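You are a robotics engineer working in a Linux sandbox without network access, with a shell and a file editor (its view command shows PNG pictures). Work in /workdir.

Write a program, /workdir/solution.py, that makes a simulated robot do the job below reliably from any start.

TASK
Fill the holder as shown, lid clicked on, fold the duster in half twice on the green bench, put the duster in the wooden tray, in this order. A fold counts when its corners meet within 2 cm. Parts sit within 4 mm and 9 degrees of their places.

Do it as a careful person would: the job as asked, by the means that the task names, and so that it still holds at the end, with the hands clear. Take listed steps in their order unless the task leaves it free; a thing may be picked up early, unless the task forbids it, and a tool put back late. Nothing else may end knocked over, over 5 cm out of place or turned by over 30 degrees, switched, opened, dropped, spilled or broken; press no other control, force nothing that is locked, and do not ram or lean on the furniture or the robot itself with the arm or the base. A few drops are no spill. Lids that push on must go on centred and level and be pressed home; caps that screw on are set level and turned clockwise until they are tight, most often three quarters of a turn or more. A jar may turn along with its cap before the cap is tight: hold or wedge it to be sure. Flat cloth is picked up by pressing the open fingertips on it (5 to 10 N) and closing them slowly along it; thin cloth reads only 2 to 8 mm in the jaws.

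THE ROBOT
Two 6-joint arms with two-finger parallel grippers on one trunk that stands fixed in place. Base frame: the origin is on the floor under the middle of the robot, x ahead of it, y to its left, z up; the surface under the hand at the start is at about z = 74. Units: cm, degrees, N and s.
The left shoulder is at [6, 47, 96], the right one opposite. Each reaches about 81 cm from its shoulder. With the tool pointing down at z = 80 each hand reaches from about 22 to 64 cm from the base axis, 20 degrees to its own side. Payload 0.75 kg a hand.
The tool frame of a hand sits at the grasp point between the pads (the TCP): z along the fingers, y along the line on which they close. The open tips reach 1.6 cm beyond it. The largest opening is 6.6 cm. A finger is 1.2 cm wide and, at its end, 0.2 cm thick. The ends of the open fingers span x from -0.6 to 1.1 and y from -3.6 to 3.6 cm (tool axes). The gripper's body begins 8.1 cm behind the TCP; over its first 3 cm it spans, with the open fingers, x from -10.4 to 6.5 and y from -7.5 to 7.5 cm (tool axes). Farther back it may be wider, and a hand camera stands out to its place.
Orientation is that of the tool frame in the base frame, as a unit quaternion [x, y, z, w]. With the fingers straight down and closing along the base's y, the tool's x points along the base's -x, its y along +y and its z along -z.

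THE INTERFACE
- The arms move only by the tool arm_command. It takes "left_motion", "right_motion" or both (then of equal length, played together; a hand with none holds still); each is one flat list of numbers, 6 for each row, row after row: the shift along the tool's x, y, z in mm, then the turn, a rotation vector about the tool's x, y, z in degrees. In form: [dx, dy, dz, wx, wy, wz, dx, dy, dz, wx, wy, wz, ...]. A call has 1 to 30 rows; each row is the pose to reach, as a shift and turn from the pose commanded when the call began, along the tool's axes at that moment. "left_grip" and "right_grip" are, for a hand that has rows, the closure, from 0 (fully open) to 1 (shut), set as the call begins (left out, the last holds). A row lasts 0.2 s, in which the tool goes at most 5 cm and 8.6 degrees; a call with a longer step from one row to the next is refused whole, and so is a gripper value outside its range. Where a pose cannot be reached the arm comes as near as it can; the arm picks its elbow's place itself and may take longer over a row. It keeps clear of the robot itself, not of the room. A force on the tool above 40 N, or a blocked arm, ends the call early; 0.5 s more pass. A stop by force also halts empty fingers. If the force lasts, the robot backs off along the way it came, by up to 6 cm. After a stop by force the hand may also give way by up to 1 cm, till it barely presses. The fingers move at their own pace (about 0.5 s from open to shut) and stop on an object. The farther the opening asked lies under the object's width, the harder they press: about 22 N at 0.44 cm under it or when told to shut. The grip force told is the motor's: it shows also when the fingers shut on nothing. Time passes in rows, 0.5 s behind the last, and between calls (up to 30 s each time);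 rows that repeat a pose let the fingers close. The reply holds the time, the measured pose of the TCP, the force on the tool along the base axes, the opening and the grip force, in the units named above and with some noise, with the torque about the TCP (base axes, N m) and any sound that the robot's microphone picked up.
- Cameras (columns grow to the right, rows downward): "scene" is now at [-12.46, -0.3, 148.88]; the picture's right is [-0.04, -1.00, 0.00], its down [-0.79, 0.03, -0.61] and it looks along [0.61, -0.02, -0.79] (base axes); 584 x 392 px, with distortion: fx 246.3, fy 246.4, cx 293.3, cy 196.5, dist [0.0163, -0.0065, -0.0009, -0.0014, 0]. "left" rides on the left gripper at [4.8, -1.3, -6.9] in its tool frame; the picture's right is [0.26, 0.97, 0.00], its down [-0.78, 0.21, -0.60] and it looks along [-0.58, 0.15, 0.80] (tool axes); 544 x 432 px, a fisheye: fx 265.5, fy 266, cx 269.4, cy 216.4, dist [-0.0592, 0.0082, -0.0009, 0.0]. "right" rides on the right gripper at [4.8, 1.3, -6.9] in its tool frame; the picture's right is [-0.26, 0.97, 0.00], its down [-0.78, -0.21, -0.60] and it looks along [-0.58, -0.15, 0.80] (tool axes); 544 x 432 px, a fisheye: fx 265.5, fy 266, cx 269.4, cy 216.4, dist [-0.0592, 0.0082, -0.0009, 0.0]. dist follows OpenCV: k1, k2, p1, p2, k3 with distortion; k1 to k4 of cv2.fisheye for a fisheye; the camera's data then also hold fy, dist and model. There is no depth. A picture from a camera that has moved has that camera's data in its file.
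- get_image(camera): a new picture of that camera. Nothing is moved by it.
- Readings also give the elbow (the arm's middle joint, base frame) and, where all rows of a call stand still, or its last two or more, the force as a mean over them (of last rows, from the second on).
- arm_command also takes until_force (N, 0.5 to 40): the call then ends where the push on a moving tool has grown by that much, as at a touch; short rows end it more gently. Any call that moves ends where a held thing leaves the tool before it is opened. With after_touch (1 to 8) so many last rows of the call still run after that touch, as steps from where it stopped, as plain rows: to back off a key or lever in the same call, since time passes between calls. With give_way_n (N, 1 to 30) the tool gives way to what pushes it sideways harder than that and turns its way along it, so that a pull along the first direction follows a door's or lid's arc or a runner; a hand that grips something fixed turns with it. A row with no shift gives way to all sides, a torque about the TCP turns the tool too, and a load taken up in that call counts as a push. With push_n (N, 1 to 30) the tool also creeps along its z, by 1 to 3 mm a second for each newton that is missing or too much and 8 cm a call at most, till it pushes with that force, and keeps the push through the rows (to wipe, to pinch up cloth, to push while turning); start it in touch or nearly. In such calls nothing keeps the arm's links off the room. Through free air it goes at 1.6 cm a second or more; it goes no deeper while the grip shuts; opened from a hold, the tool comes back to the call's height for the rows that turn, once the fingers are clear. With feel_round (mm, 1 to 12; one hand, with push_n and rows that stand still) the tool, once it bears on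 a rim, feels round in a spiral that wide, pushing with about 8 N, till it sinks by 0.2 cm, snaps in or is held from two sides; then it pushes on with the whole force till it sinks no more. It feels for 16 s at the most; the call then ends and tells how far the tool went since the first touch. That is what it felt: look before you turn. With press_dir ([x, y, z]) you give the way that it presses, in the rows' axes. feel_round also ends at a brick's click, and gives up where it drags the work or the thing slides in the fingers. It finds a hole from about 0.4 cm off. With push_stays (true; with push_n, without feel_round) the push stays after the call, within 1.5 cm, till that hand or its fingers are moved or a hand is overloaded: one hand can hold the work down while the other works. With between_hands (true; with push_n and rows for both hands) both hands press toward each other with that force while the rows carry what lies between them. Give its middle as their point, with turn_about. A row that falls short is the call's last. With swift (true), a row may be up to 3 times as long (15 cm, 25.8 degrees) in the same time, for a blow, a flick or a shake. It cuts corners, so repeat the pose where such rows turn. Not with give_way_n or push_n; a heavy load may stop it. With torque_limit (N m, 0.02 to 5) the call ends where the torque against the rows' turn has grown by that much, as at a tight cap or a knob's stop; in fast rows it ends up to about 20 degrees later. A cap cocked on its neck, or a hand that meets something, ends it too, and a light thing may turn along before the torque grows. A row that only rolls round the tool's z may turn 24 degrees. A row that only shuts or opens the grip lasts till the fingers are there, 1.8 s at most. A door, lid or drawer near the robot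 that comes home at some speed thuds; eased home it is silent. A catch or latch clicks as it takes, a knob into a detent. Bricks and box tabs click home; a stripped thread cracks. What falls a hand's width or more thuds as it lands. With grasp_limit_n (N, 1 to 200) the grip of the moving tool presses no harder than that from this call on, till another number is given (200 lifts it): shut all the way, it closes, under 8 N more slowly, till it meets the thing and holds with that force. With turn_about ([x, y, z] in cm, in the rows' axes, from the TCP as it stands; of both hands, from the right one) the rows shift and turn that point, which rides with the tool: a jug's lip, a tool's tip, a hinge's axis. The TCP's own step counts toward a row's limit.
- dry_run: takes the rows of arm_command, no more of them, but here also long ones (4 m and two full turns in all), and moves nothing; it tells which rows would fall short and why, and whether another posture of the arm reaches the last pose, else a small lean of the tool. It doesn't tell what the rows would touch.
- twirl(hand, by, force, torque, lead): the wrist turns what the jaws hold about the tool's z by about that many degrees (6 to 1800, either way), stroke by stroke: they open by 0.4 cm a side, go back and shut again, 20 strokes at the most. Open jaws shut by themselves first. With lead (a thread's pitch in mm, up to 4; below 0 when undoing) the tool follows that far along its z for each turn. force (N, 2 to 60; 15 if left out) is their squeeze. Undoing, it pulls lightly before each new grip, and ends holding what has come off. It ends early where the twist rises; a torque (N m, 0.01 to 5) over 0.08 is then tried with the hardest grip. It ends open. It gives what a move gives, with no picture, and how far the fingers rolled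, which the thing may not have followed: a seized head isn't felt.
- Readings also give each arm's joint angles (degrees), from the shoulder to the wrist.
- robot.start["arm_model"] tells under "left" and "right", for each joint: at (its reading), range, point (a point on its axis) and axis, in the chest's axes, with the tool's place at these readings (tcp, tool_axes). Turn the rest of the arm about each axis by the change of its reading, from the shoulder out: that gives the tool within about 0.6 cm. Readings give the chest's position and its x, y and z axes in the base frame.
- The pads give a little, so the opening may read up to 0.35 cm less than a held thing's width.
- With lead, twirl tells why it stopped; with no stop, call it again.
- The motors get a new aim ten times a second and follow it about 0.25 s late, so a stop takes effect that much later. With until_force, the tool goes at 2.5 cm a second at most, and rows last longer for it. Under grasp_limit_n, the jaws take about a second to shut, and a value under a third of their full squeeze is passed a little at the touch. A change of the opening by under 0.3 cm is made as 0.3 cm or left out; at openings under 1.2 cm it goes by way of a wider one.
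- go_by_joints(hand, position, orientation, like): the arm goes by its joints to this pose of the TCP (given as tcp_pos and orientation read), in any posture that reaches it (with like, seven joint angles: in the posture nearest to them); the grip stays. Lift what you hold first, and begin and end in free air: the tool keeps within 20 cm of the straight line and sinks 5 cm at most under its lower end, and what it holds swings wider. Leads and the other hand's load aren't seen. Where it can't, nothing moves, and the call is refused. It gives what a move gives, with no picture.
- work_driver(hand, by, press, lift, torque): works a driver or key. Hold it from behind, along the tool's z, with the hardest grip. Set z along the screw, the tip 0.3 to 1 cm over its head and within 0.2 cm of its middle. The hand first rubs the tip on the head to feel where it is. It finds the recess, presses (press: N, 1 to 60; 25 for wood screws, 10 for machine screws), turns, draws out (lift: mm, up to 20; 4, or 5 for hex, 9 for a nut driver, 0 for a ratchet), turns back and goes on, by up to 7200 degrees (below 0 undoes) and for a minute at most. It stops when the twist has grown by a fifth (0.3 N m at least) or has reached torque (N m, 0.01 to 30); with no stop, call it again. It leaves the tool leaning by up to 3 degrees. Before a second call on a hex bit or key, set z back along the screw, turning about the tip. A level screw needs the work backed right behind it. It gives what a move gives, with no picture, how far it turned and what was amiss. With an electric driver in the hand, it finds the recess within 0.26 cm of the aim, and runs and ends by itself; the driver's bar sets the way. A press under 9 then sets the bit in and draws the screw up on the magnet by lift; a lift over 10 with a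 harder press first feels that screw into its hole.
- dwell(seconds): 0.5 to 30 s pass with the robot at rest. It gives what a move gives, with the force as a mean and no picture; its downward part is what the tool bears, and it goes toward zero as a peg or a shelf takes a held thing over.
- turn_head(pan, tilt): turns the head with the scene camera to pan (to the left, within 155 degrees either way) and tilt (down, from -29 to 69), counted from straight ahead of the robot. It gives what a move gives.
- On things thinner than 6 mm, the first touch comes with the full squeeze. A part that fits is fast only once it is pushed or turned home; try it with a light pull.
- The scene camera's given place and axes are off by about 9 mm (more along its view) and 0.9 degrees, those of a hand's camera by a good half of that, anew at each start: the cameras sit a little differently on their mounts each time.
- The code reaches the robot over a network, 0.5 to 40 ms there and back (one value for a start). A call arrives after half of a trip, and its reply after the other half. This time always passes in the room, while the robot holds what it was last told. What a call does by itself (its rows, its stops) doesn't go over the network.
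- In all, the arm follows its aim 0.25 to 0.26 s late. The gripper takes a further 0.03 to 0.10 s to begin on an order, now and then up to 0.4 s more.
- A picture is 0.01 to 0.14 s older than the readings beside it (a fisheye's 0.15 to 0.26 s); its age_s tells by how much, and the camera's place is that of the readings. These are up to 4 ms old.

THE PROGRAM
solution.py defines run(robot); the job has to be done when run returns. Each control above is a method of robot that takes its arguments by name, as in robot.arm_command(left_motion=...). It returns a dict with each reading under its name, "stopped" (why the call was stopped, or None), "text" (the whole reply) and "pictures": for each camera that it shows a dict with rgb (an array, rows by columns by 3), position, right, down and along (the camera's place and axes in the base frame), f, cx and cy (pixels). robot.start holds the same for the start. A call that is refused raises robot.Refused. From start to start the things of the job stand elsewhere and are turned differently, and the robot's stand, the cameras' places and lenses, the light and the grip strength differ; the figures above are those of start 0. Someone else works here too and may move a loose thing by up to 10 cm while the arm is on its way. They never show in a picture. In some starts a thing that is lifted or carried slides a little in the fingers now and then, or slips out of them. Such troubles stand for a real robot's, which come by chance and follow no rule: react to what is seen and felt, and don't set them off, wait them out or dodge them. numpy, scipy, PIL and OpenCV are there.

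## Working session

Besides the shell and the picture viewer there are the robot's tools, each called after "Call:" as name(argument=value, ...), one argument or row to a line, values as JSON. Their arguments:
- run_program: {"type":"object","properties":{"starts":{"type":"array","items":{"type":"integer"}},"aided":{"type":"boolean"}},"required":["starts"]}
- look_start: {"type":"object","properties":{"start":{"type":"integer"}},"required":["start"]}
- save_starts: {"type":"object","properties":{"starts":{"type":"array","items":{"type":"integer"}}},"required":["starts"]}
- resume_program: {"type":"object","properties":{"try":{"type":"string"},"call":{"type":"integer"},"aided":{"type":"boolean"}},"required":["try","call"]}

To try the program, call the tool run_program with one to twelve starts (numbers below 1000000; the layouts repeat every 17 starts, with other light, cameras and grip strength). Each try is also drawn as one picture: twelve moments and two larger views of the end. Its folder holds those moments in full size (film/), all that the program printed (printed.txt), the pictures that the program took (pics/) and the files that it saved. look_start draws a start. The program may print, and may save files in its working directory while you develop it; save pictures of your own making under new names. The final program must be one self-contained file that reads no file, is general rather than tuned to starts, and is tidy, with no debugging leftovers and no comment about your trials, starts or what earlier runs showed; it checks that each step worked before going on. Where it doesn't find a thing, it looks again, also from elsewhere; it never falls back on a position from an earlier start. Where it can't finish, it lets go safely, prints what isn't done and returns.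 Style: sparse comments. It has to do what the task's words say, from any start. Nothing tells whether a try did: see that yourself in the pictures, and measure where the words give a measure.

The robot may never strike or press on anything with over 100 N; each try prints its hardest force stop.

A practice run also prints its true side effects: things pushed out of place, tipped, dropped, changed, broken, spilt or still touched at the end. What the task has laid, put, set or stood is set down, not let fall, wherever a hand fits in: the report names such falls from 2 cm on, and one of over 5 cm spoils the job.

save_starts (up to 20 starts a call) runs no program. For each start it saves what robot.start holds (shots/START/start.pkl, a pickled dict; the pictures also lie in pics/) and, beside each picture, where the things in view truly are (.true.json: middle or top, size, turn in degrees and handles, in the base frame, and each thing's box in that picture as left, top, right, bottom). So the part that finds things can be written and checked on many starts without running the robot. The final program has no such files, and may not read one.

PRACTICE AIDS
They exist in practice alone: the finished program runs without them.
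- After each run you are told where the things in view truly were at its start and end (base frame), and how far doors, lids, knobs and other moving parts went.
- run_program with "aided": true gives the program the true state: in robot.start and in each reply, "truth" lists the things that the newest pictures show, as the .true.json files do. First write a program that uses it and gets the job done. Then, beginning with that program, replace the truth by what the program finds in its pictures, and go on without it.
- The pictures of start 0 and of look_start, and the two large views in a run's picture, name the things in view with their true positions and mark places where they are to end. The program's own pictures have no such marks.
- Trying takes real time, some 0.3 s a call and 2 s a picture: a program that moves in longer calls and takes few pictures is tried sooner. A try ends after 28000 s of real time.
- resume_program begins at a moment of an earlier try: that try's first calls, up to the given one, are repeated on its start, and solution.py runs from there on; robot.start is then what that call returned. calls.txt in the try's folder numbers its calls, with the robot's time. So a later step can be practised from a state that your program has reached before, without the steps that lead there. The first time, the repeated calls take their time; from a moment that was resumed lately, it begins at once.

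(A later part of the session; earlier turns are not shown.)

```bash
cd /workdir; cat src/core.py; cat src/main.py src/dev.py
```

```text
"""Fills the polish holder, folds the duster twice and lays it in the tray (cm, degrees, N)."""
import itertools
from contextlib import suppress
from functools import cache

import cv2
import numpy as np
from scipy.ndimage import maximum_filter1d
from scipy.spatial import cKDTree
from scipy.spatial.transform import Rotation

BENCH = 74.0
AHEAD, LEFT, UP = np.eye(3)
OPEN = 6.6
TIP = 1.65


class Trouble(Exception):
    """A step that could not be done."""


class Setback(Trouble):
    """A step that went wrong and is worth another try."""


class NoWay(Setback):
    """A move that the arm can't make; nothing has been moved."""


# ---------------------------------------------------------------- geometry

def turn(vector):
    return cv2.Rodrigues(np.radians(np.asarray(vector, float)))[0]


def turn_of(matrix):
    return Rotation.from_matrix(matrix).as_rotvec(degrees=True)


def unit(v):
    v = np.asarray(v, float)
    return v / (np.linalg.norm(v, axis=-1, keepdims=True) + 1e-12)


def heading(v):
    return float(np.degrees(np.arctan2(v[1], v[0])))


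def wrap(angle, period=360.0):
    return (angle + period / 2) % period - period / 2


class Pose:
    def __init__(self, p=(0, 0, 0), R=None):
        self.p = np.array(p, float)
        self.R = np.eye(3) if R is None else np.array(R, float)

    def __matmul__(self, other):
        return Pose(self(other.p), self.R @ other.R)

    def __call__(self, points):
        return np.asarray(points, float) @ self.R.T + self.p

    def inverse(self):
        return Pose(-self.R.T @ self.p, self.R.T)

    def shifted(self, shift):
        return Pose(self.p + shift, self.R)

    def at_height(self, z):
        return Pose([self.p[0], self.p[1], z], self.R)

    def nudged(self, x):
        return Pose(self.p + x[:3], turn(x[3:6]) @ self.R)

    def toward(self, other, share):
        spin = turn_of(other.R @ self.R.T)
        return Pose(self.p + share * (other.p - self.p), turn(share * spin) @ self.R)

    def gap(self, other):
        return np.linalg.norm(other.p - self.p), np.linalg.norm(turn_of(other.R @ self.R.T))


def standing(x, y, yaw=0.0, z=BENCH):
    return Pose([x, y, z], turn([0, 0, yaw]))


def downward(yaw=0.0, lean=0.0):
    """Tool axes with the fingers down, the camera facing yaw and the tips swung that way by lean."""
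    return turn([0, 0, yaw]) @ turn([0, -lean, 0]) @ np.diag([-1.0, 1.0, -1.0])


def line(a, b, step=3.0):
    far, spin = a.gap(b)
    n = int(max(1, np.ceil(far / step), np.ceil(spin / 5.5)))
    return [a.toward(b, (i + 1) / n) for i in range(n)]


# ---------------------------------------------------------------- arms

JOINTS = [0, 1, 3, 4, 5, 6]
DEAD_BAND = np.array([0.27, 0.63, 0.38, 0.04, 0.04, 0.28])
SAG = np.array([0.0, -0.27, 0.0, 0.0, 0.0, 0.0])


class Arm:
    """Kinematics of one arm, with the joint and camera offsets that calibration finds."""

    def __init__(self, start, side):
        model = start["arm_model"][side]
        chest = Pose(start["chest position"], np.array(start["chest axes"]).T)
        self.side = side
        self.zero = np.array(model["at"])[JOINTS]
        self.limits = np.array(model["range"])[JOINTS]
        self.points = chest(np.array(model["point"])[JOINTS])
        self.axes = unit(np.array(model["axis"])[JOINTS] @ chest.R.T)
        tool_axes = Rotation.from_matrix(np.array(model["tool_axes"]).T).as_matrix()
        self.tool = chest @ Pose(model["tcp"], tool_axes)
        self.shoulder = self.points[1]
        self.wrist = self.tool.inverse()(self.points[4])
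        self.span = np.linalg.norm(np.diff(self.points[[1, 2, 4]], axis=0), axis=1).sum()
        self.offsets = np.zeros(6)
        self.lag = np.zeros(6)
        self.read(start)
        self.mount = self.forward(self.q).inverse() @ camera_pose(start["pictures"][side])
        self.eye = self.mount

    def read(self, reply):
        side = self.side
        told = Pose(reply[side + "_tcp_pos"], Rotation.from_quat(reply[side + "_orientation"]).as_matrix())
        self.q = self.solve(told, np.array(reply[side + "_joint angles"])[JOINTS])[0]
        self.width, self.squeeze = reply[side + "_width"], reply[side + "_gripper_force"]
        self.force = np.array(reply.get(side + "_mean force", reply[side + "_wrist_force"]))

    def chain(self, q):
        frame, axes, points = Pose(), [], []
        for axis, point, angle in zip(self.axes, self.points, q - self.zero):
            axes.append(frame.R @ axis)
            points.append(frame(point))
            R = turn(axis * angle)
            frame = frame @ Pose(point - R @ point, R)
        return frame @ self.tool, np.array(axes), np.array(points)

    def forward(self, q):
        return self.chain(q)[0]

    def solve(self, goal, q):
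        q = np.array(q, float)
        for _ in range(40):
            pose, axes, points = self.chain(q)
            J = np.c_[np.cross(axes, pose.p - points), 10 * axes].T
            error = np.r_[goal.p - pose.p, 10 * np.radians(turn_of(goal.R @ pose.R.T))]
            if np.abs(error).max() < 2e-3:
                return q, True
            step = np.degrees(np.linalg.solve(J.T @ J + 0.02 * np.eye(6), J.T @ error))
            q += step * min(1.0, 20.0 / np.abs(step).max())
        return q, False

    @property
    def pose(self):
        return self.forward(self.q + self.offsets)

    def posture(self, pose, seed=None, easy=False):
        """Joint readings that put the tool at pose, or None; easy leaves room for corrections."""
        if not self.spans([pose], 0.0):
            return None
        if seed is None:
            waist = heading(pose.p - self.shoulder) - heading(self.tool.p - self.shoulder)
            seed = np.array([self.zero[0] + waist * self.axes[0][2], 25, 85, 0, 70, 0.0])
            seed[5] = wrap(turn_of(self.forward(seed).R.T @ pose.R)[2] * (self.axes[5] @ self.tool.R[:, 2]))
        q, found = self.solve(pose, seed + self.offsets)
        q = q - self.offsets
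        spare = np.array([8, 4, 8, 12, 12, 12]) if easy else 1.5
        inside = (q > self.limits[:, 0] + spare).all() and (q < self.limits[:, 1] - spare).all()
        return q if found and inside and q[2] > (26 if easy else 9) and q[4] > (18 if easy else 8) else None

    def spans(self, poses, spare=0.75):
        return all(np.linalg.norm(pose(self.wrist) - self.shoulder) < self.span - spare for pose in poses)

    def keeps_to(self, poses):
        """Whether the arm can go through the poses without changing its posture."""
        q = None
        for pose in poses:
            q = self.posture(pose, q)
            if q is None or np.abs(q - self.limits.mean(1))[-1] > np.ptp(self.limits[-1]) / 2 - 10:
                return False
        return True

    def joint_path(self, poses, q=None):
        path, q = [], self.q if q is None else q
        for pose in poses:
            q = self.posture(pose, q)
            if q is None:
                raise NoWay(f"the {self.side} hand can't reach {pose.p.round(1)}")
            path.append(q)
        return path

    def rows(self, path, settle):
        """Rows that lead each joint by its dead band, so that the tool itself follows the path."""
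        last, lead, aims = self.q, np.zeros(6), []
        for q in path:
            lead = np.where(np.abs(q - last) > 0.02, np.sign(q - last) * DEAD_BAND, lead)
            aims.append(q + lead)
            last = q
        if settle:
            aims += [aims[-1], aims[-1], last]
        return self.aiming(aims)

    def aiming(self, aims):
        base = self.forward(self.q + self.lag + SAG).inverse()
        steps = [base @ self.forward(aim + SAG) for aim in aims]
        self.aim = aims[-1]
        return [float(v) for s in steps for v in np.r_[10 * s.p, turn_of(s.R)]]


def camera_pose(picture):
    axes = np.array([picture["right"], picture["down"], picture["along"]]).T
    return Pose(picture["position"], Rotation.from_matrix(axes).as_matrix())


class Rig:
    def __init__(self, robot):
        self.robot = robot
        self.left, self.right = Arm(robot.start, "left"), Arm(robot.start, "right")
        self.arms = (self.left, self.right)
        self.heard = ""

    def call(self, control, **arguments):
        try:
            reply = getattr(self.robot, control)(**arguments)
        except self.robot.Refused as refusal:
            raise Trouble(f"{control} was refused: {refusal}")
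        for arm in self.arms:
            arm.read(reply)
        self.heard += str(reply.get("heard") or "")
        return reply

    def play(self, paths, settle=True, pressing=False, **options):
        """Runs joint paths of equal length; pressing keeps what the arms fell short as their lag."""
        count = len(next(iter(paths.values())))
        for first in range(0, count, 26):
            final = first + 26 >= count
            motions = {arm.side + "_motion": arm.rows(path[first:first + 26], settle and final)
                       for arm, path in paths.items()}
            before = {arm: arm.q for arm in paths}
            reply = self.call("arm_command", **motions, **options)
            for arm, path in paths.items():
                if reply["stopped"]:
                    arm.lag = np.clip(arm.q - before[arm], -DEAD_BAND, DEAD_BAND)
                elif pressing or not (settle and final):
                    arm.lag = arm.aim - arm.q
                else:
                    arm.lag = np.clip(0.4 * (arm.aim - arm.q), -0.2, 0.2)
            if reply["stopped"]:
                break
        return reply

    def aim(self, arm, aims):
        """Gives the motors these angles as they are, to press with."""
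        reply = self.call("arm_command", **{arm.side + "_motion": arm.aiming(aims)})
        arm.lag = np.zeros(6) if reply["stopped"] else arm.aim - arm.q
        return reply

    def follow(self, arm, poses, step=3.0, **options):
        path, last = [], arm.pose
        for pose in poses:
            path += line(last, pose, step)
            last = pose
        return self.play({arm: arm.joint_path(path)}, **options)

    def together(self, goals, step=1.5, **options):
        """Moves the hands through their lists of poses in step with each other."""
        paths = {arm: [arm.pose] for arm in goals}
        for poses in zip(*goals.values()):
            n = max(len(line(path[-1], pose, step)) for path, pose in zip(paths.values(), poses))
            for path, pose in zip(paths.values(), poses):
                path += [path[-1].toward(pose, (i + 1) / n) for i in range(n)]
        return self.play({arm: arm.joint_path(path[1:]) for arm, path in paths.items()}, **options)

    def go(self, arm, *poses, within=None, **options):
        before = arm.force
        reply = self.follow(arm, poses, **options)
        for _ in range(4 if within else 0):
            far, spin = arm.pose.gap(poses[-1])
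            if reply["stopped"] or far + spin / 8 < within or np.linalg.norm(arm.force - before) > 8:
                break
            reply = self.follow(arm, poses[-1:])
        return reply

    def grip(self, arms, width, **options):
        for arm in [arms] if isinstance(arms, Arm) else arms:
            options.update({arm.side + "_motion": [0.0] * 6, arm.side + "_grip": float(np.clip(1 - width / OPEN, 0, 1))})
        return self.call("arm_command", **options)

    def push(self, arm, force, rows, **options):
        """Bears straight down with that force while the rows stand still."""
        down = [float(v) for v in -UP @ arm.pose.R]
        reply = self.call("arm_command", **{arm.side + "_motion": [0.0] * 6 * rows}, push_n=force, press_dir=down, **options)
        arm.lag = np.zeros(6)
        return reply


# ---------------------------------------------------------------- the job

# Where a hand looks from: x, y and z from the landmark, yaw and lean.
RIGHT_AT_TRAY = [(-4, 0, 26, 0, -10), (-4, 10, 22, -40, 0), (-4, -10, 22, 40, 0), (0, 4, 20, -90, 0), (-16, 0, 16, 0, 15), (-4, 18, 16, -80, 20)]
RIGHT_AT_HOLDER = [(-8, -24, 16, 80, 25), (-16, -20, 18, 50, 25)]
LEFT_AT_HOLDER = OVERVIEW + [(-2, -4, 17, 80, 0), (-4, 4, 17, -60, 0)]
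LEFT_AT_TRAY = [(-8, 30, 18, -80, 25)]


def prepare(cell):
    rig = cell.rig
    cell.take_stock()
    cell.calibrate(rig.right, (cell.tray, RIGHT_AT_TRAY), (cell.holder, RIGHT_AT_HOLDER))
    cell.park(rig.right)
    return cell.calibrate(rig.left, (cell.holder, LEFT_AT_HOLDER), (cell.tray, LEFT_AT_TRAY))[:len(LEFT_AT_HOLDER)]


def work(cell, steps):
    """Does the job and strikes each step off the list."""
    Filler(cell).fill(prepare(cell))
    steps.pop(0)
    cell.park(cell.rig.left)
    folder = Folder(cell)
    folder.fold_twice()
    steps.pop(0)
    folder.stow()
    steps.pop(0)


def give_up(cell):
    """Lowers what a hand still holds till it touches, lets go and draws the hands back."""
    rig = cell.rig
    for arm in rig.arms:
        with suppress(Trouble):
            if arm.squeeze > 5 and arm.width > 0.08:
                rig.go(arm, arm.pose.at_height(BENCH + TIP), step=0.5, until_force=6)
            rig.grip(arm, OPEN)
            cell.park(arm)


def run(robot):
    cell = Cell(robot)
    steps = ["filling the holder", "folding the duster", "putting the duster in the tray"]
    try:
        work(cell, steps)
    except (Trouble, ValueError) as trouble:
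        print(f"Not done: {', '.join(steps)} ({trouble}).")
        give_up(cell)


# ---- development only
import pickle, time
STATE = ''
np.set_printoptions(precision=2, suppress=True, linewidth=200)


class Spy:
    def __init__(self, robot):
        self._r = robot; self.start = robot.start; self.Refused = robot.Refused
        self.state = None; self.log = []; self.truth = {}; self.n = 0; self.note(robot.start)

    def note(self, r):
        for t in r.get("truth") or []:
            self.truth[t["name"] + ("_top" if "top" in t else "")] = t

    def __getattr__(self, name):
        def f(**kw):
            r = getattr(self._r, name)(**kw); self.n += 1
            self.note(r)
            self.log.append((name, kw, {k: v for k, v in r.items() if k != "text"}))
            extra = {k: v for k, v in r.items() if v is not None and not k.startswith(("stops so far", "stopped in", "left_", "right_", "chest", "head", "left j", "right j")) and k not in ("t", "text", "truth", "pictures", "taken")}
            if extra: print("   #%d" % self.n, str(extra).replace("the force on the tool changed by as much as was asked", "touch").split("; the commanded")[0].replace("{'stopped': ", ""), extra.get("heard", ""))
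            return r
        return f

    def save(self):
        pickle.dump(dict(start=self.start, log=self.log, state=self.state), open("log.pkl", "wb"))


import builtins
def print(*a, **k):
    with open("debug.txt", "a") as f: builtins.print(*[round(float(x), 2) if isinstance(x, (float, np.floating)) else x for x in a], file=f)
    if a and str(a[0]).startswith(("TROUBLE", "Not done", "Done")): builtins.print(*a)


NAMES = {'tin': 'polish tin', 'lid': 'red lid', 'bottle': 'lemon oil bottle', 'brush': 'round wax brush', 'pale stick': 'pale filler stick', 'dark stick': 'dark filler stick'}


def DEV(f, part):
    T = f.cell.robot.truth
    if NAMES[part.name] not in T or "green bench_top" not in T: return "#%d" % f.cell.robot.n
    t = T[NAMES[part.name]]; b = T["green bench_top"]["top"]
    x, y, _ = Holder.sockets.get(part.name, Holder.sockets["tin"])
    return "#%d true %s tilt %s" % (f.cell.robot.n, np.array(t["centre"]) - [b[0] - 10 + x, b[1] + 34 + y, 74 + part.height / 2], t.get("tilt"))


def dump_state(cell, name="state.pkl"):
    P = lambda p: None if p is None else (p.p, p.R)
    r = cell.rig.call("dwell", seconds=0.5)
    pickle.dump(dict(start=cell.robot.state["start"] if cell.robot.state else cell.robot.start, t=r["t"], key=r["left_tcp_pos"] + r["right_tcp_pos"], n=cell.robot.n, x=cell.survey.x,
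                     arms=[(a.offsets, P(a.eye), a.lag) for a in cell.rig.arms],
                     bodies=[P(b.pose) for b in (cell.holder, cell.tray, cell.leaflet, *cell.parts)]), open(name, "wb"))
    print("state", name, cell.robot.n)


def load_state(spy, S=None):
    import glob
    now = spy.start
    if S is None and STATE: S = pickle.load(open("/workdir/states/%s.pkl" % STATE, "rb"))
    if S is None:
        all = [pickle.load(open(f, "rb")) for f in glob.glob("/workdir/states/*.pkl")]
        S = min(all, key=lambda S: abs(S["t"] - now["t"]) + np.abs(np.array(S["key"]) - (now["left_tcp_pos"] + now["right_tcp_pos"])).sum())
    spy.start = S["start"]; spy.state = S
    cell = Cell(spy)
    cell.survey = Survey(cell.rig.arms); cell.survey.x = S["x"]
    for a, (o, e, lag) in zip(cell.rig.arms, S["arms"]):
        a.offsets, a.eye, a.lag = o, Pose(*e), lag
        a.read(now)
    for b, p in zip((cell.holder, cell.tray, cell.leaflet, *cell.parts), S["bodies"]):
        b.pose = p and Pose(*p)
    spy.start = now
    return cell


def SNAP(f, tag, cams):
    spy = f.cell.robot
    if "duster" not in spy.truth: return print(spy.n, tag, 'w', f.left.width, f.right.width)
    if not tag.startswith("outline"):
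        for c in cams or ("scene",): spy.get_image(camera=c)
    d = spy.truth["duster"]; C = np.array(d["own_corners"]); D = np.linalg.norm(C[:, None] - C, axis=2); Q = C - C[3]
    S = lambda v: ' '.join('%.1f' % a for a in v).replace('-0.0', '0').replace('0.0', '0')
    w = ('w', f.left.width, f.right.width) if tag[:3] in 'pin han gri' else ()
    if D.max() > 20:
        return print(spy.n, tag, 'c3', S(C[3][:2]), 'c0', S(Q[0, :2]), 'c1-2', S((C[1] - C[2])[:2]), 'c2', S(Q[2, :2]), *w)
    if tag != 'hanging': Q = Q @ turn([0, 0, 0 if C[3, 1] > -8 and tag[0] != '(' else heading(C.mean(0) - d['centre']) - 135])
    print(spy.n, tag, 'c3', S(C[3][:2]), 'x', S(Q[:3, 0]), 'y', S(Q[:3, 1]), *(('z', S(Q[:3, 2])) if np.abs(Q[:, 2]).max() > 0.45 else ()), 'ALL %.1f' % D.max(), *w)


def DESC(hands):
    return [(round(heading(-t.R[:, 0])), round(np.degrees(np.arcsin(-t.R[2, 0])))) for t in hands.values()]
```

```bash
cd /workdir; cat src/cell.py src/t_fast.py; cat mx.sh; cat src/x.py; ls states cal; diff src/fold.py src/fold_129.py; diff src/cloth.py src/cloth_129.py
```

```text
# ---------------------------------------------------------------- the bench and what stands on it

HEADROOM = 89.5


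def lattice(xs, ys, zs, spacing=1.1):
    axes = [np.linspace(low, high, 1 + int(np.ceil((high - low) / spacing))) for low, high in (xs, ys)]
    return np.array(np.meshgrid(*axes, zs)).reshape(3, -1).T


def hand_points(width):
    """Points over the gripper, its camera and the wrist, in the tool frame."""
    levels = [row[2] for row in FINGER][::-1]
    xs, ys = (np.array([row[i] for row in FINGER])[::-1] for i in (0, 1))
    finger = np.array([[x, y + width / 2, z] for z in np.arange(TIP, -6.6, -0.68)
                       for x in np.linspace(*(np.interp(z, levels, column) for column in xs.T), 4)
                       for y in (np.interp(z, levels, column) for column in ys.T)])
    rail, lens = lattice((-1.8, 1.9), (-7.7, 7.7), [-7.1, -9.9]), lattice((4, 6.5), (-3, 3), [-6.6])
    bracket, box = lattice((-3.6, -2.5), (-2.6, 2.6), [-8.1]), lattice((-10.8, -5), (-2.7, 2.7), [-9.3])
    return np.vstack([finger, finger * (1, -1, 1), rail, lens, bracket, box, lattice((-11.5, 4), (-3, 3), [-12, -18], 3)])


def off_trunk(points):
    return np.maximum(points[:, 0] - 18, points[:, 2] - 83.5).min()


def lying(part, spot, yaw, tilt=90):
    """The part over spot, tipped with its top toward yaw."""
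    R = turn([0, 0, yaw]) @ turn([0, tilt, 0])
    middle = part.radius * abs(R[2, 0]) + part.height / 2 * abs(R[2, 2])
    return Pose(spot + middle * UP - part.height / 2 * R[:, 2], R)


def is_lying(pose):
    return pose.R[2, 2] < 0.7


class Cell:
    """What the robot knows of the bench, and the moves that keep clear of it."""

    def __init__(self, robot):
        self.robot = robot
        self.rig = Rig(robot)
        self.holder, self.tray, self.leaflet = Holder(), Tray(), Leaflet()
        self.parts = make_parts()
        self.seated = []
        self.survey = None

    def bodies(self, *without):
        return [body for body in (self.holder, self.tray, self.leaflet, *self.parts)
                if body.pose is not None and body not in without]

    def clutter(self):
        return self.bodies(self.holder, self.tray, self.leaflet)

    def look(self, arm=None):
        camera = arm.side if arm else "scene"
        view = View(self.robot.get_image(camera=camera)["pictures"][camera], arm)
        if self.survey and not arm:
            view.pose = self.survey.head_pose(view)
        return view

    def clearance(self, poses, points, *without):
        spots = np.concatenate([pose(points) for pose in poses])
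        gaps = [body.depth_outside(body.pose.inverse()(spots)).min() for body in self.bodies(*without)]
        return min([off_trunk(spots)] + gaps)

    def leg(self, arm, q, goal, points, load, floor):
        """A joint path from q up, across and down, at the lowest height over floor that clears everything."""
        start = arm.forward(q + arm.offsets)
        for height in np.arange(max(floor, min(start.p[2], goal.p[2])), 108, 1.0):
            up, over = (pose.at_height(max(height, pose.p[2])) for pose in (start, goal))
            first, last = arm.posture(up, q) if height > start.p[2] else q, arm.posture(over)
            if first is None or last is None:
                continue
            poses = [arm.forward(first + (last - first) * s + arm.offsets) for s in np.linspace(0, 1, 33)]
            far, spin = 32 * np.max([a.gap(b) for a, b in zip(poses, poses[1:])], 0)
            n = int(np.ceil(max(far / 3.5, spin / 6.5, np.abs(last - first).max() / 6, 1)))
            low = min(pose(points)[:, 2].min() for pose in poses)
            if low > max(BENCH + 1.2, floor - 3.5) and self.clearance(poses, points, load) > 1.3:
                rise = arm.joint_path(line(start, up), q) if height > start.p[2] + 0.3 else []
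                fall = arm.joint_path(line(over, goal), last) if height > goal.p[2] + 0.3 else []
                return rise + [first + (last - first) * i / n for i in range(n + 1)] + fall

    def route(self, arm, goal, load, floor):
        """The direct way to goal, else one by a place nearer to the shoulder, where the arm can rise higher."""
        points = hand_points(arm.width)
        if load:
            points = np.r_[points, load.held(load.solid())]
        path = self.leg(arm, arm.q, goal, points, load, floor)
        for end, yaw in [(end, yaw) for yaw in (0, 35, -35, 70, -70) for end in (goal, arm.pose)]:
            if path:
                return path
            via = end.shifted(11 * turn([0, 0, yaw]) @ unit((arm.shoulder - end.p) * (1, 1, 0)))
            if arm.posture(via) is not None and self.clearance(line(via.at_height(100), via, 1.5), points, load) > 1.3:
                first = self.leg(arm, arm.q, via, points, load, floor)
                second = first and self.leg(arm, first[-1], goal, points, load, floor)
                path = second and first + second
        raise NoWay(f"the {arm.side} hand has no clear way to {goal.p.round(1)}")

    def travel(self, arm, goal, load=None, floor=HEADROOM, **options):
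        return self.rig.play({arm: self.route(arm, goal, load, floor)}, **options)

    def carry(self, arm, goal, load):
        """Takes the load to goal slowly and low, round the other things rather than over them."""
        points, last = np.r_[hand_points(arm.width), load.held(load.solid())], arm.posture(goal)
        shares, ways = np.linspace(0, 1, 21), []
        for bulge in (0, 5, -5, 10, -10, 15, -15) if last is not None else ():
            aside = bulge * unit(np.cross(UP, goal.p - arm.pose.p))
            poses = [arm.forward(arm.q + (last - arm.q) * s + arm.offsets).shifted(np.sin(np.pi * s) * aside) for s in shares]
            heights = np.array([self.lowest(pose, points, load) for pose in poses])
            heights = maximum_filter1d(np.maximum(heights, np.r_[arm.pose.p[2], 0 * shares[2:], goal.p[2]]), 3)
            places = np.array([pose.p for pose in poses])
            astray = np.maximum(0, 28 - places[:, 0]) + np.maximum(0, places[:, 1] - self.holder.pose.p[1] - 24)
            ways.append(((heights + 3 * astray).mean() + 0.08 * abs(bulge), [pose.at_height(z) for pose, z in zip(poses, heights)]))
        for cost, way in sorted(ways, key=lambda pair: pair[0])[:3]:
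            with suppress(NoWay):
                print("  carry", [round(c, 1) for c, _ in ways], (np.array([pose.p[2] for pose in way[::2]]) - arm.pose.p[2] + 1.5).round())
                return self.rig.follow(arm, way + [goal], step=1.6)
        return self.rig.play({arm: self.route(arm, goal, load, 0)})

    def lowest(self, pose, points, load):
        """The least height at which the tool and its load are clear of everything."""
        z = pose.p[2] + BENCH + 1.5 - pose(points)[:, 2].min()
        while z < 105 and self.clearance([pose.at_height(z)], points, load) < 1.5:
            z += 1.0
        return z

    def vantage(self, arm, spot, yaw=0.0, lean=0.0):
        """Moves to the nearest free pose to the one given, and takes a picture there."""
        back = unit((arm.shoulder - spot) * (1, 1, 0))
        for retreat in (0, 2, -2, 4, -4, 6, -6, 9, -9, 12, 16, 20):
            pose = Pose(spot + retreat * back, downward(yaw, lean))
            if arm.spans([pose], 1.5) and arm.posture(pose) is not None and self.clearance([pose], hand_points(OPEN)) > 2.5:
                with suppress(NoWay):
                    self.travel(arm, pose)
                    break
        return self.look(arm)

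    def park(self, *arms):
        for arm in arms:
            self.travel(arm, Pose([30, 1.1 * arm.shoulder[1], 102], downward()))

    # ------------------------------------------------------------ first looks

    def find_fixture(self, body, view, xs, ys, yaws):
        others = self.bodies(body)
        score, pose = search(body, [view], xs, ys, [turn([0, 0, yaw]) for yaw in yaws], others=others)
        pose = search_near(body, [view], pose, 1.5, 0.5, range(-6, 7, 2), others)[1]
        fits = [Fit(body, [view], pose, [2, 2, 1.5, 1, 1, 5], reaches) for reaches in ((8, 6, 4, 3, 2, 1.5), (4, 3, 2, 1.5))]
        fit = max(fits, key=lambda fit: fit.support)
        print(body.name, round(score, 2), round(fit.support, 2), fit.pose.p)
        if score > 0.1 and fit.support > 0.5:
            body.pose = standing(*view.on_plane(fit.pose.p, BENCH)[:2], heading(fit.pose.R[:, 0]))

    def review_tray(self, view):
        """Looks for the tray anew if the view doesn't show it where it stood."""
        tray, offsets = self.tray, np.arange(-12, 13, 1.5)
        support = Fit(tray, [view], tray.pose, [0.4] * 6, (3, 2, 1.5)).support
        print("  tray", support)
        if support < 0.45:
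            self.find_fixture(tray, view, tray.pose.p[0] + offsets, tray.pose.p[1] + offsets, range(-45, 45, 9))

    def take_stock(self):
        rig = self.rig
        unsure = [arm for arm in rig.arms if not find_eye(View(self.robot.start["pictures"][arm.side], arm))]
        self.park(*rig.arms)
        for arm in unsure:
            find_eye(self.look(arm))
        self.survey = Survey(rig.arms)
        for pan, tilt in ((0, 48), (15, 42), (-15, 55)):
            rig.call("turn_head", pan=pan, tilt=tilt)
            view = self.look()
            if self.holder.pose is None:
                self.find_fixture(self.holder, view, np.arange(30, 76), np.arange(-5, 66), range(-40, 41, 10))
            if self.tray.pose is None:
                self.find_fixture(self.tray, view, np.arange(28, 76, 1.5), np.arange(-72, 10, 1.5), range(-45, 45, 9))
            if self.leaflet.pose is None:
                self.find_fixture(self.leaflet, view, np.arange(45, 105, 1.5), np.arange(-10, 70, 2), range(-36, 37, 6))
            for landmark in self.bodies(self.leaflet):
                self.survey.sight(view, landmark)
            if self.holder.pose and self.tray.pose:
                return view
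        raise Trouble("the holder or the tray is not to be seen")

    def calibrate(self, arm, own, other):
        """Learns the arm's errors from looks at its own landmark and at the other arm's."""
        views, seen = [], 0
        for landmark, stations in (own, other):
            for x, y, z, yaw, lean in stations:
                views.append(self.vantage(arm, landmark.pose.p + (x, y, z), yaw, lean))
                if self.survey.sight(views[-1], landmark, rough=seen < 3):
                    seen += 1
                    self.survey.solve()
            if seen < 3:
                raise Trouble(f"the {arm.side} hand's camera can't make out the {landmark.name}")
        print(arm.side, seen, arm.offsets, self.survey.sizes.round(1))
        for view in views:
            view.refresh()
        return views

    # ------------------------------------------------------------ loose parts

    def refine(self, part, views, guess, rough=False, tilt=0.4):
        """How well the views bear out the part near guess, and its pose there (None if they don't)."""
        others = self.bodies(part, self.leaflet)
        fallen = is_lying(guess)
        spread = [0.5, 0.5, 0.17 + tilt / 14, tilt, tilt, 4 if fallen or part.symmetry else 0.01]
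        yaws = (-8, -4, 0, 4, 8) if fallen and rough else (0,)
        score, pose = search_near(part, views, guess, 0.6, 0.15, yaws, [o for o in others if o in self.parts])
        yaws = range(-45, 45, 15) if part.symmetry and rough and not fallen else (0,)
        starts = [guess] + [spun(part, pose, yaw) for yaw in yaws]
        reaches = (8, 6, 5, 3, 2, 2) if tilt > 10 else (5, 3, 2, 2)
        fit = best_fit(Fit(part, views, start, spread, reaches, others, part.height / 2 * UP) for start in starts)
        print("  refine", part.name, score, fit.support, fit.expected, fit.pose.p, fit.pose.R[:, 2] if fallen or tilt > 1 else heading(fit.pose.R[:, 0]))
        borne_out = score > 0 and fit.support > 0.4 and score + fit.support > 0.8 or score > -0.2 and fit.support > 0.6 and not rough
        return (score + fit.support, fit.pose) if borne_out else (0, None)

    def sightings(self, part, views):
        """Merits and poses of what could be the part: standing, tipped on something, or fallen over."""
        holder = self.holder
        x, y, _ = holder.pose.p
        spots = lattice((max(20, x - 40), x + 20), (y - 38, y + 34), [BENCH], 0.7)
        spots[holder.depth_outside(holder.pose.inverse()(spots + UP)) < 0, 2] += holder.height
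        others = self.bodies(holder, self.leaflet)
        for other in others:
            spots = spots[other.depth_outside(other.pose.inverse()(spots + 0.6 * UP)) > 0.6 * part.radius]
        scores = appearance(part, np.eye(3), spots, views)[0]
        likeliest = Pose(spots[scores.argmax()])
        for _ in range(3):
            spot = spots[scores.argmax()]
            scores[np.linalg.norm(spots - spot, axis=1) < 4] = -1
            yield self.refine(part, views, Pose(spot), True)
        yield self.refine(part, views, likeliest.shifted(0.5 * UP), True, 15)
        bare = np.mean([sample(view.ground * view.free, view.project(spots + part.radius * UP)) for view in views], 0)
        guesses = []
        for yaw, tilt in [(yaw, 90) for yaw in range(0, 360, 12)] + [(0, 180)] * (part.name == "tin"):
            pose = lying(part, 0, yaw, tilt)
            feet = spots[bare < 0.5] + pose.p
            scores = appearance(part, pose.R, feet, views, others)[0]
            guesses.append((-scores.max(), Pose(feet[scores.argmax()], pose.R)))
        for _, guess in sorted(guesses, key=lambda pair: pair[0])[:3] if part.height > part.radius else ():
            yield self.refine(part, views, guess, True, 6)

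    def locate(self, part, views):
        """Looks for the part on the bench and on the holder, and tells whether it is sure of it."""
        best, found, part.pose = 0, None, None
        for merit, pose in self.sightings(part, views):
            if merit > best:
                best, found = merit, pose
            if best > 1.25:
                break
        if found and part.symmetry and is_lying(found) and part.last_seen is not None:
            # A stick's ends look alike; its foot is the one nearer to where it stood.
            found = min(found, spun(part, found, 180), key=lambda pose: np.linalg.norm(pose.p - part.last_seen))
        if found:
            part.pose, part.last_seen = found, found.p
        return best > 1.1

    def missing(self, parts, view):
        """Those of the parts that ought to show in the view, but don't."""
        gone = []
        for part in parts:
            others = [other for other in self.bodies(part) if other in self.parts]
            share = appearance(part, part.pose.R, part.pose.p[None], [view], others)[1][0]
            score = search_near(part, [view], part.pose, 0.6, 0.3, others=others)[0]
            print("    review", part.name, share, score) if share > 0.3 and score < 0.3 else None
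            if share > 0.4 and score < 0.0:
                gone.append(part)
        return gone


def run(robot):
    import glob
    spy = Spy(robot); t0 = time.time()
    try:
        key = lambda s: np.r_[s["left_tcp_pos"], s["right_tcp_pos"], s["pictures"]["scene"]["position"], s["pictures"]["scene"]["f"]]
        all = {int(f.split('/')[-1][:-4]): pickle.load(open(f, "rb")) for f in glob.glob("/workdir/cal/*.pkl")}
        n = min(all, key=lambda n: np.abs(key(all[n]["start"]) - key(robot.start)).sum())
        S = all[n]; S["bodies"][3:] = [None] * 6
        cell = load_state(spy, S)
        for arm in cell.rig.arms: arm.lag = np.zeros(6)
        for starts, v in VARIANTS:
            if n in starts: V.update(v); print("V", v)
        cell.park(*cell.rig.arms)
        f = Folder(cell)
        f.fold_twice()
        if V.get('stow', 1): f.stow()
    except Trouble as e:
        print("TROUBLE", e)
    finally:
        print('time', time.time() - t0)
        robot.turn_head(pan=150, tilt=-20)
        spy.save()
cd /workdir/src; cat core.py vision.py survey.py cell.py fill.py cloth.py fold.py main.py dev.py x.py $1.py | sed "s/^STATE = ''/STATE = '$2'/" > ../solution.py; cd ..; python -c "import solution"


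def run(robot):
    spy = Spy(robot); t0 = time.time()
    try:
        cell = load_state(spy)
        f = Folder(cell); f.side = 34.3
        exp(f)
    except Trouble as e:
        print("TROUBLE", e)
    finally:
        spy.save()
cal:
0.pkl
12.pkl
13.pkl
14.pkl
2.pkl
3.pkl
34.pkl
35.pkl
36.pkl
37.pkl
38.pkl
4.pkl
41.pkl
42.pkl
44.pkl
47.pkl
7.pkl
8.pkl
9.pkl

states:
c0.pkl
c12.pkl
c13.pkl
c14.pkl
c2.pkl
c3.pkl
c34.pkl
c35.pkl
c36.pkl
c37.pkl
c38.pkl
c4.pkl
c41.pkl
c42.pkl
c44.pkl
c47.pkl
c7.pkl
c8.pkl
c9.pkl
f14.pkl
f2.pkl
f3.pkl
f4.pkl
f8.pkl
f9.pkl
p14.pkl
p2.pkl
p3.pkl
p4.pkl
p8.pkl
p9.pkl
5d4
< SKEW = 0.7
12c11
< V = dict(far=2.35, lean=15, past=0.9, ls=0.15, rs=0.3, heel=0.44, hb=0.1, wide=5.5, t1=30)
---
> V = dict(far=2.35, lean=15, past=0.9, ls=0.15, rs=0.3, heel=0.42, wide=5.5, t1=30)
182,184c181,183
<     def find_rim(self, view, edge, inward, depth, length):
<         """The frame on an edge midway between the borders on both sides, which lie length apart at that depth."""
<         outline, across = Outline(view, self.cell.clutter(), self.outline, brink=self.brink), np.cross(UP, inward)
---
>     def find_rim(self, view, edge, inward, depth):
>         """The frame on an edge midway between the borders on both sides, as they run at that depth."""
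>         outline, across = Outline(view, self.cell.clutter(), self.outline), np.cross(UP, inward)
186,189c185,187
<         middles = [end - way * length / 2 for end, way in zip(ends, (across, -across)) if end is not None]
<         excess = (middles[0] - middles[1]) @ across if len(middles) == 2 else 0
<         if abs(excess) > 1.5:
<             middles, excess = [min(middles, key=lambda middle: abs((middle - edge.mean(0)) @ across))], 0
---
>         middles = [end - way * self.side / 2 for end, way in zip(ends, (across, -across)) if end is not None]
>         if len(middles) == 2 and np.linalg.norm(middles[0] - middles[1]) > 2.5:
>             middles = [min(middles, key=lambda middle: abs((middle - edge.mean(0)) @ across))]
193,196c191,192
<         # The known length tells how far the camera really is from the bench.
<         rim = view.pose.p + (rim - view.pose.p) * length / (length + excess)
<         print("  rim", rim, "ends", len(middles), excess)
<         return standing(*rim[:2], heading(inward), rim[2])
---
>         print("  rim", rim[:2], "ends", len(middles), np.ptp(np.array(middles) @ across))
>         return standing(*rim[:2], heading(inward))
198c194
<     def aim_at_layers(self, view, rim, tool, reach):
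---
>     def aim_at_layers(self, view, rim, tool):
200c196
<         lower, upper = layer_edges(view, rim, (-PINCH / 2, PINCH / 2), reach)
---
>         lower, upper = layer_edges(view, rim, (-PINCH / 2, PINCH / 2))
204c200
<             depths = np.maximum(upper - V['heel'] - V['hb'], lower + 0.3)
---
>             depths = np.maximum(upper - V['heel'] - 0.1, lower + 0.3)
255c251
<             if attempt == 3 or abs(miss) < 0.26 or abs(miss) > 0.8 or lower.max() - miss > -0.3:
---
>             if attempt == 3 or abs(miss) < 0.12 + 0.03 * attempt or abs(miss) > 0.8 or lower.max() - miss > -0.3:
315,316c311
<         rims = [self.find_rim(*row, self.side + SKEW * layered)
<                 for row in zip(views, edges, (inward, -inward), (2.0, 6.5) if layered else (2.5, 2.5))]
---
>         rims = [self.find_rim(*row) for row in zip(views, edges, (inward, -inward), (2.0, 6.5) if layered else (2.5, 2.5))]
319,320c314
<             rims[0] = rims[0] @ Pose(V['ls'] * LEFT)
<             tools[self.left] = self.aim_at_layers(views[0], rims[0], hands[self.left], 4.0)
---
>             tools[self.left] = self.aim_at_layers(views[0], rims[0] @ Pose(V['ls'] * LEFT), hands[self.left])
326,327d319
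<         if layered:
<             tools[self.left] = self.aim_at_layers(self.cell.look(self.left), rims[0], hands[self.left], 3.0)
14c14
<     def __init__(self, view, others, known=None, z=BENCH + 0.15, brink=0.0):
---
>     def __init__(self, view, others, known=None, z=BENCH + 0.15):
19c19
<         seen = sample(view.free & (1 - covered(view, others)), pixels, cv2.INTER_NEAREST) * (xs > brink)
---
>         seen = sample(view.free & (1 - covered(view, others)), pixels, cv2.INTER_NEAREST)
```

```bash
cd /workdir; cat lib2.py | head -40; cat t70.py; cat runs/134_start8/debug.txt; grep -n "rim\|plan\|pinched\|hanging\|outline\|heel" runs/131_start{8,4,34,13,42}/debug.txt | cut -c1-170 | head -80
```

```text
import os
os.environ['MODS']='core vision survey cell fill cloth fold'
exec(open('/workdir/lib.py').read())
def SNAP(*a): pass
def DESC(h): return ''
def cell_of(d):
    R=Replay(d); S=pickle.load(open(d+'/log.pkl','rb'))['state']
    if S is None: S=pickle.load(open(d+'/filled.pkl','rb'))
    now=R.start; R.start=S['start']; cell=Cell(R); R.start=now
    cell.survey=Survey(cell.rig.arms); cell.survey.x=S['x']
    for a,(o,e,lag) in zip(cell.rig.arms,S['arms']): a.offsets,a.eye,a.lag=o,Pose(*e),lag
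    for b,p in zip((cell.holder,cell.tray,cell.leaflet,*cell.parts),S['bodies']): b.pose=p and Pose(*p)
    return cell
def looks(cell):
    """call numbers of left/right picture pairs taken before a pinch"""
    L=cell.robot.log
    cam=lambda i: L[i][1].get('camera') if i<len(L) else None
    return [i+1 for i in range(len(L)) if cam(i)=='left' and cam(i+1)=='right' and L[i-1][1].get('grasp_limit_n') is None]
from t30 import *
rng=np.random.default_rng(int(sys.argv[1]))
for s in ([int(a) for a in sys.argv[2:]] or range(17)):
  out=[]
  for k in range(3):
    f,c,C=make(s); t0=time.time()
    c.tray.pose=c.tray.pose.nudged(rng.normal(size=6)*(.4,.4,0,0,0,.7)); f.side+=rng.normal()*.25; C=C+rng.normal(size=3)*(.7,.7,0)
    for a in c.rig.arms: a.offsets=rng.normal(size=6)*(1.5,1,1,2,1.5,2)
    try:
        sh,l,h=f.plan_first(C); half=17.15; t1=time.time()
        l=l.nudged(rng.normal(size=6)*(.6,.6,0,0,0,1.5)); K=l([[.3,half,0],[.3,-half,0],[half,-half,0],[half,half,0]])
        for sh2 in f.shifts(K):
            p=f.plan_second(K[:2]+sh2,K[2:]+sh2)
            if p: break
        else: raise Trouble('no second')
        l2,h2=p; l2=l2.nudged(rng.normal(size=6)*(.6,.6,0,0,0,3))
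        q=8.57; r=f.plan_tow(l2@Pose(q*AHEAD),q)
        if not r: raise Trouble('no tow')
        out.append('%s %s %s %.0fs'%(np.linalg.norm(sh).round(),l.p[:2].round(),np.linalg.norm(sh2).round(),t1-t0))
    except Trouble as e: out.append('FAIL %s %.0fs'%(e,time.time()-t0))
  print(s,' | '.join(out),flush=True)
2 start c3 29.8 9.6 c0 0.2 0.8 c1-2 0.2 0.4 c2 -1.2 -30.1
crease [37.37 -4.52 74.  ]
(0, 4) [(np.float64(0.0), 0), (np.float64(0.0), 0)] x [30.9 30.4 27.2 27.4] y [ 10.3   9.8 -19.3 -18.9] z [0.1 0.1 0.1 0.2]
   #6 {'left hand out of reach, approached as far as the arm can': 'row 6 (row 6: the arm would meet the other arm; short by 1.2 cm and 0.0 degrees)'} 
(5, 8) [(np.float64(0.0), 0), (np.float64(0.0), 10)] x [30.4 30.3 27.9 28.2] y [ 10.2   9.6 -13.  -12.5] z [0.1 0.1 0.1 0.2]
   #9 {'left hand out of reach, approached as far as the arm can': 'row 1 (row 1: the arm would meet the other arm; short by 1.2 cm and 1.0 degrees)', 'right hand out of reach, approached as far as the arm can': 'row 1 (row 1: the arm would meet the other arm; short by 0.9 cm and 2.0 degrees)'} 
(10, 9) [(np.float64(0.0), 0), (np.float64(-5.0), 20)] x [30.4 30.3 28.  28.3] y [ 10.2   9.6 -12.9 -12.5] z [0.1 0.1 0.1 0.2]
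(3, 9) [(np.float64(0.0), 0), (np.float64(0.0), 5)] x [29.  29.1 27.8 28. ] y [  8.1   7.4 -12.6 -12.2] z [0.2 0.1 0.1 0.2]
(-4, 8) [(np.float64(0.0), 0), (np.float64(0.0), 0)] x [29.6 29.7 28.1 28.4] y [  1.5   1.  -11.8 -11.3] z [0.2 0.1 0.1 0.2]
(-9, 6) [(np.float64(7.5), 15), (np.float64(0.0), 0)] x [30.1 30.2 28.2 28.5] y [ -1.   -1.5 -11.8 -11.3] z [0.2 0.1 0.1 0.2]
(-13, 4) [(np.float64(20.0), 15), (np.float64(0.0), 0)] x [30.  30.1 28.5 28.9] y [ -4.6  -5.1 -12.2 -11.7] z [0.1 0.1 0.1 0.2]
  tray 1.0
32 outline area 318 ext 17.9 15.7 c3 30.1 -5.0 x -0.1 -1.2 -1.6 y 0.6 -6.7 -7.2 ALL 7.9
runs/131_start8/debug.txt:3:4 outline area 1200 ext 34.7 33.4 c3 64.6 11.8 c0 -34.1 1.6 c1-2 -34.1 1.5 c2 -0.8 -34.2
runs/131_start8/debug.txt:4:plan [0. 0. 0.] [30.85 -5.5  74.  ] [(-91, 0), (89, 0)]
runs/131_start8/debug.txt:5:  rim [48.2  12.47 73.67] ends 2 -0.61
runs/131_start8/debug.txt:6:  rim [ 47.46 -21.66  73.5 ] ends 2 -0.88
runs/131_start8/debug.txt:9:21 pinched c3 62.4 12.0 c0 -29.9 1.4 c1-2 -29.9 1.3 c2 -0.7 -34.3 w 0.76 0.23
runs/131_start8/debug.txt:10:25 hanging c3 22.5 11.3 c0 -0.4 0.8 c1-2 -0.3 0.7 c2 -1.2 -34.2 w 0.2 0.23
runs/131_start8/debug.txt:12:38 outline area 629 ext 17.5 33.8 c3 30 11.4 c0 -0.3 0.8 c1-2 0 0.7 c2 -0.7 -34.3
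runs/131_start8/debug.txt:13:plan [0. 0. 0.] [29.8 -8.  74. ] [(0, 15), (0, 0)]
runs/131_start8/debug.txt:14:  rim [29.12 -5.   73.73] ends 2 -0.56
runs/131_start8/debug.txt:15:  rim [46.37 -4.43 74.  ] ends 1 0
runs/131_start8/debug.txt:19:  heel [-1.19 -1.5 ] [0.3 0.3] 0.04
runs/131_start8/debug.txt:21:67 pinched c3 29.8 9.6 c0 0.2 0.8 c1-2 0.2 0.4 c2 -1.2 -30.1 w 0.26 0.2
runs/131_start8/debug.txt:23:74 hanging c3 22.5 -2.2 x 0.1 -3.2 -3.3 y -0.6 1.3 2.0 z 0.1 0.6 0.1 ALL 4.3 w 0.26 0.2
runs/131_start8/debug.txt:30:89 outline area 294 ext 26.9 8.0 c3 41.6 23.9 x 6.7 1.7 -3.9 y -10.5 0 0.6 z -5.5 -2.2 1.3 ALL 16.8
runs/131_start4/debug.txt:3:4 outline area 1172 ext 34.1 33.6 c3 60.7 10.7 c0 -34.0 1.7 c1-2 -34.2 1.5 c2 -0.8 -34.2
runs/131_start4/debug.txt:4:plan [0. 0. 0.] [30.85 -5.5  74.  ] [(-92, 0), (88, 0)]
runs/131_start4/debug.txt:5:  rim [44.13 10.89 74.08] ends 2 0.15
runs/131_start4/debug.txt:6:  rim [ 43.12 -23.15  73.89] ends 2 -0.19
runs/131_start4/debug.txt:9:20 pinched c3 58.4 11.0 c0 -29.6 1.3 c1-2 -29.8 1.3 c2 -0.7 -34.4 w 0.22 0.22
runs/131_start4/debug.txt:10:24 hanging c3 21.0 11.8 c0 -0.1 0.8 c1-2 -0.1 0.5 c2 -0.2 -34.1 w 0.22 0.22
runs/131_start4/debug.txt:12:36 outline area 612 ext 16.9 34.3 c3 30.2 12.0 c0 -0.4 0.6 c1-2 0 0.6 c2 -0.5 -34.4
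runs/131_start4/debug.txt:13:plan [0. 0. 0.] [29.8 -8.  74. ] [(0, 20), (0, 0)]
runs/131_start4/debug.txt:14:  rim [28.99 -5.14 74.25] ends 2 0.55
runs/131_start4/debug.txt:15:  rim [46.65 -5.23 73.52] ends 2 -0.83
runs/131_start4/debug.txt:19:  heel [-1.05 -1.35] [0.5 0.5] 0.3
runs/131_start4/debug.txt:21:59 pinched c3 29.8 10 c0 -0.3 0.6 c1-2 0.1 0.4 c2 0.1 -30.1 w 0.38 0.32
runs/131_start4/debug.txt:23:66 hanging c3 22.5 0.5 x 0.7 -1.9 -1.9 y 0.4 -1.4 -1.1 ALL 3.2 w 0.35 0.19
runs/131_start4/debug.txt:33:108 outline area 318 ext 18.1 16.1 c3 28.7 -0.6 x 0.9 0.7 -0.2 y 1.7 0.8 0.9 ALL 1.9
runs/131_start34/debug.txt:3:4 outline area 1201 ext 34.9 33.5 c3 65.8 13.4 c0 -34.2 0.7 c1-2 -34.2 0.8 c2 -0.1 -34.4
runs/131_start34/debug.txt:4:plan [0. 0. 0.] [30.1  -1.75 74.  ] [(-91, 0), (89, 0)]
runs/131_start34/debug.txt:5:  rim [48.78 13.38 73.95] ends 2 -0.09
runs/131_start34/debug.txt:6:  rim [ 48.31 -20.86  73.44] ends 2 -0.97
runs/131_start34/debug.txt:9:23 pinched c3 63.6 13.4 c0 -29.9 0.9 c1-2 -29.9 0.8 c2 -0.2 -34.3 w 0.24 0.23
runs/131_start34/debug.txt:10:27 hanging c3 20.9 15.5 c0 -0.7 0.6 c1-2 -0.8 0.6 c2 1.1 -34.3 w 0.23 0.22
runs/131_start34/debug.txt:12:41 outline area 624 ext 17.3 34.3 c3 30.2 15.5 c0 -0.4 0.7 c1-2 0 0.6 c2 -0.6 -34.3
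runs/131_start34/debug.txt:13:plan [0. 0. 0.] [29.8 -8.  74. ] [(0, 20), (0, 5)]
runs/131_start34/debug.txt:14:  rim [28.67 -1.32 73.93] ends 2 -0.17
runs/131_start34/debug.txt:15:  rim [45.88 -0.58 74.  ] ends 1 0
runs/131_start34/debug.txt:19:  heel [-1.21 -1.55] [0.25 0.25] 0.28
runs/131_start34/debug.txt:21:63 pinched c3 29.7 13.5 c0 0 0.8 c1-2 -0.1 0.9 c2 -0.7 -30 w 0.84 0.78
runs/131_start34/debug.txt:23:70 hanging c3 22.0 -2.5 x 0.3 -1.3 0.1 y 0.3 0.1 2.0 ALL 2.4 w 0.19 0.19
runs/131_start34/debug.txt:35:113 outline area 325 ext 17.7 16.7 c3 30.6 -1.5 x -0.1 -0.5 -0.3 y 0.7 0.9 2.7 z -0.1 0.5 -0.1 ALL 2.7
runs/131_start13/debug.txt:3:4 outline area 1186 ext 34.5 33.4 c3 61.0 21.2 c0 -34.1 2.5 c1-2 -34.1 2.5 c2 -1.8 -34.3
runs/131_start13/debug.txt:4:plan [0. 0. 0.] [29.35 -2.5  74.  ] [(-94, 0), (86, 0)]
runs/131_start13/debug.txt:5:  rim [44.74 21.34 73.72] ends 2 -0.51
runs/131_start13/debug.txt:6:  rim [ 42.51 -12.75  73.68] ends 2 -0.57
runs/131_start13/debug.txt:9:20 pinched c3 58.7 21.5 c0 -29.6 2.2 c1-2 -29.8 2.1 c2 -1.5 -34.3 w 0.2 0.36
runs/131_start13/debug.txt:10:24 hanging c3 21.0 15.0 c0 -0.1 0.9 c1-2 -0.4 0.7 c2 0.4 -34.0 w 0.2 0.2
runs/131_start13/debug.txt:12:37 outline area 619 ext 16.6 34.4 c3 28.2 15.3 c0 -0.3 0.7 c1-2 0 0.7 c2 0.1 -34.4
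runs/131_start13/debug.txt:13:plan [0. 0. 0.] [29.8 -8.  74. ] [(1, 20), (1, 0)]
runs/131_start13/debug.txt:14:  rim [27.55 -1.65 73.71] ends 2 -0.64
runs/131_start13/debug.txt:15:  rim [45.25 -2.23 73.3 ] ends 2 -1.27
runs/131_start13/debug.txt:19:  heel [-1.3  -1.59] [0.3 0.3] 0.01
runs/131_start13/debug.txt:21:59 pinched c3 27.4 13.0 c0 0.1 1.2 c1-2 0.3 0.5 c2 0.2 -29.9 w 0.73 0.17
runs/131_start13/debug.txt:23:66 hanging c3 21.2 0.2 x -0.2 -1.7 -1.1 y 1.1 0.2 -0.2 z 0.4 1.1 0.1 ALL 2.0 w 0.26 0.17
runs/131_start13/debug.txt:33:109 outline area 323 ext 17.9 16.3 c3 28.6 -2.0 x 0.2 0.5 -0.3 y 1.4 2.0 1.9 ALL 2.1
runs/131_start42/debug.txt:3:4 outline area 1191 ext 34.4 33.6 c3 64.6 11.9 c0 -34.1 1.5 c1-2 -34.1 1.5 c2 -0.8 -34.3
runs/131_start42/debug.txt:4:plan [0. 0. 0.] [30.85 -5.5  74.  ] [(-91, 0), (89, 0)]
runs/131_start42/debug.txt:5:  rim [48.04 12.49 73.95] ends 2 -0.1
runs/131_start42/debug.txt:6:  rim [ 47.22 -21.74  73.68] ends 2 -0.58
runs/131_start42/debug.txt:9:21 pinched c3 62.5 12.0 c0 -29.7 1.5 c1-2 -30 1.5 c2 -0.7 -34.4 w 0.23 0.46
runs/131_start42/debug.txt:10:25 hanging c3 20.9 11.7 c0 -0.1 0.8 c1-2 -1.6 0.8 c2 0.5 -34.3 w 0.23 0.21
runs/131_start42/debug.txt:12:37 outline area 626 ext 17.4 34.1 c3 30.1 11.8 c0 -0.3 0.9 c1-2 -0.2 0.8 c2 -0.6 -34.3
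runs/131_start42/debug.txt:13:plan [0. 0. 0.] [29.8 -8.  74. ] [(0, 15), (0, 0)]
runs/131_start42/debug.txt:14:  rim [29.21 -4.45 73.92] ends 2 -0.18
runs/131_start42/debug.txt:15:  rim [46.75 -5.07 73.18] ends 2 -1.43
runs/131_start42/debug.txt:19:  heel [-0.69 -1.01] [0.65 0.65] 0.06
runs/131_start42/debug.txt:21:63 pinched c3 29.8 10 c0 -0.3 0.7 c1-2 0.1 0.2 c2 -0.6 -30.2 w 0.25 0.18
runs/131_start42/debug.txt:23:70 hanging c3 21.8 -0.3 x 1.1 -2.1 -1.6 y 1.2 0.1 -0.6 z 0.2 0.8 -0.2 ALL 3.4 w 0.28 0.18
runs/131_start42/debug.txt:34:113 outline area 328 ext 17.5 16.9 c3 29.0 -1.8 x 0.3 0.5 -0.6 y 1.9 1.3 1.5 ALL 1.9
```

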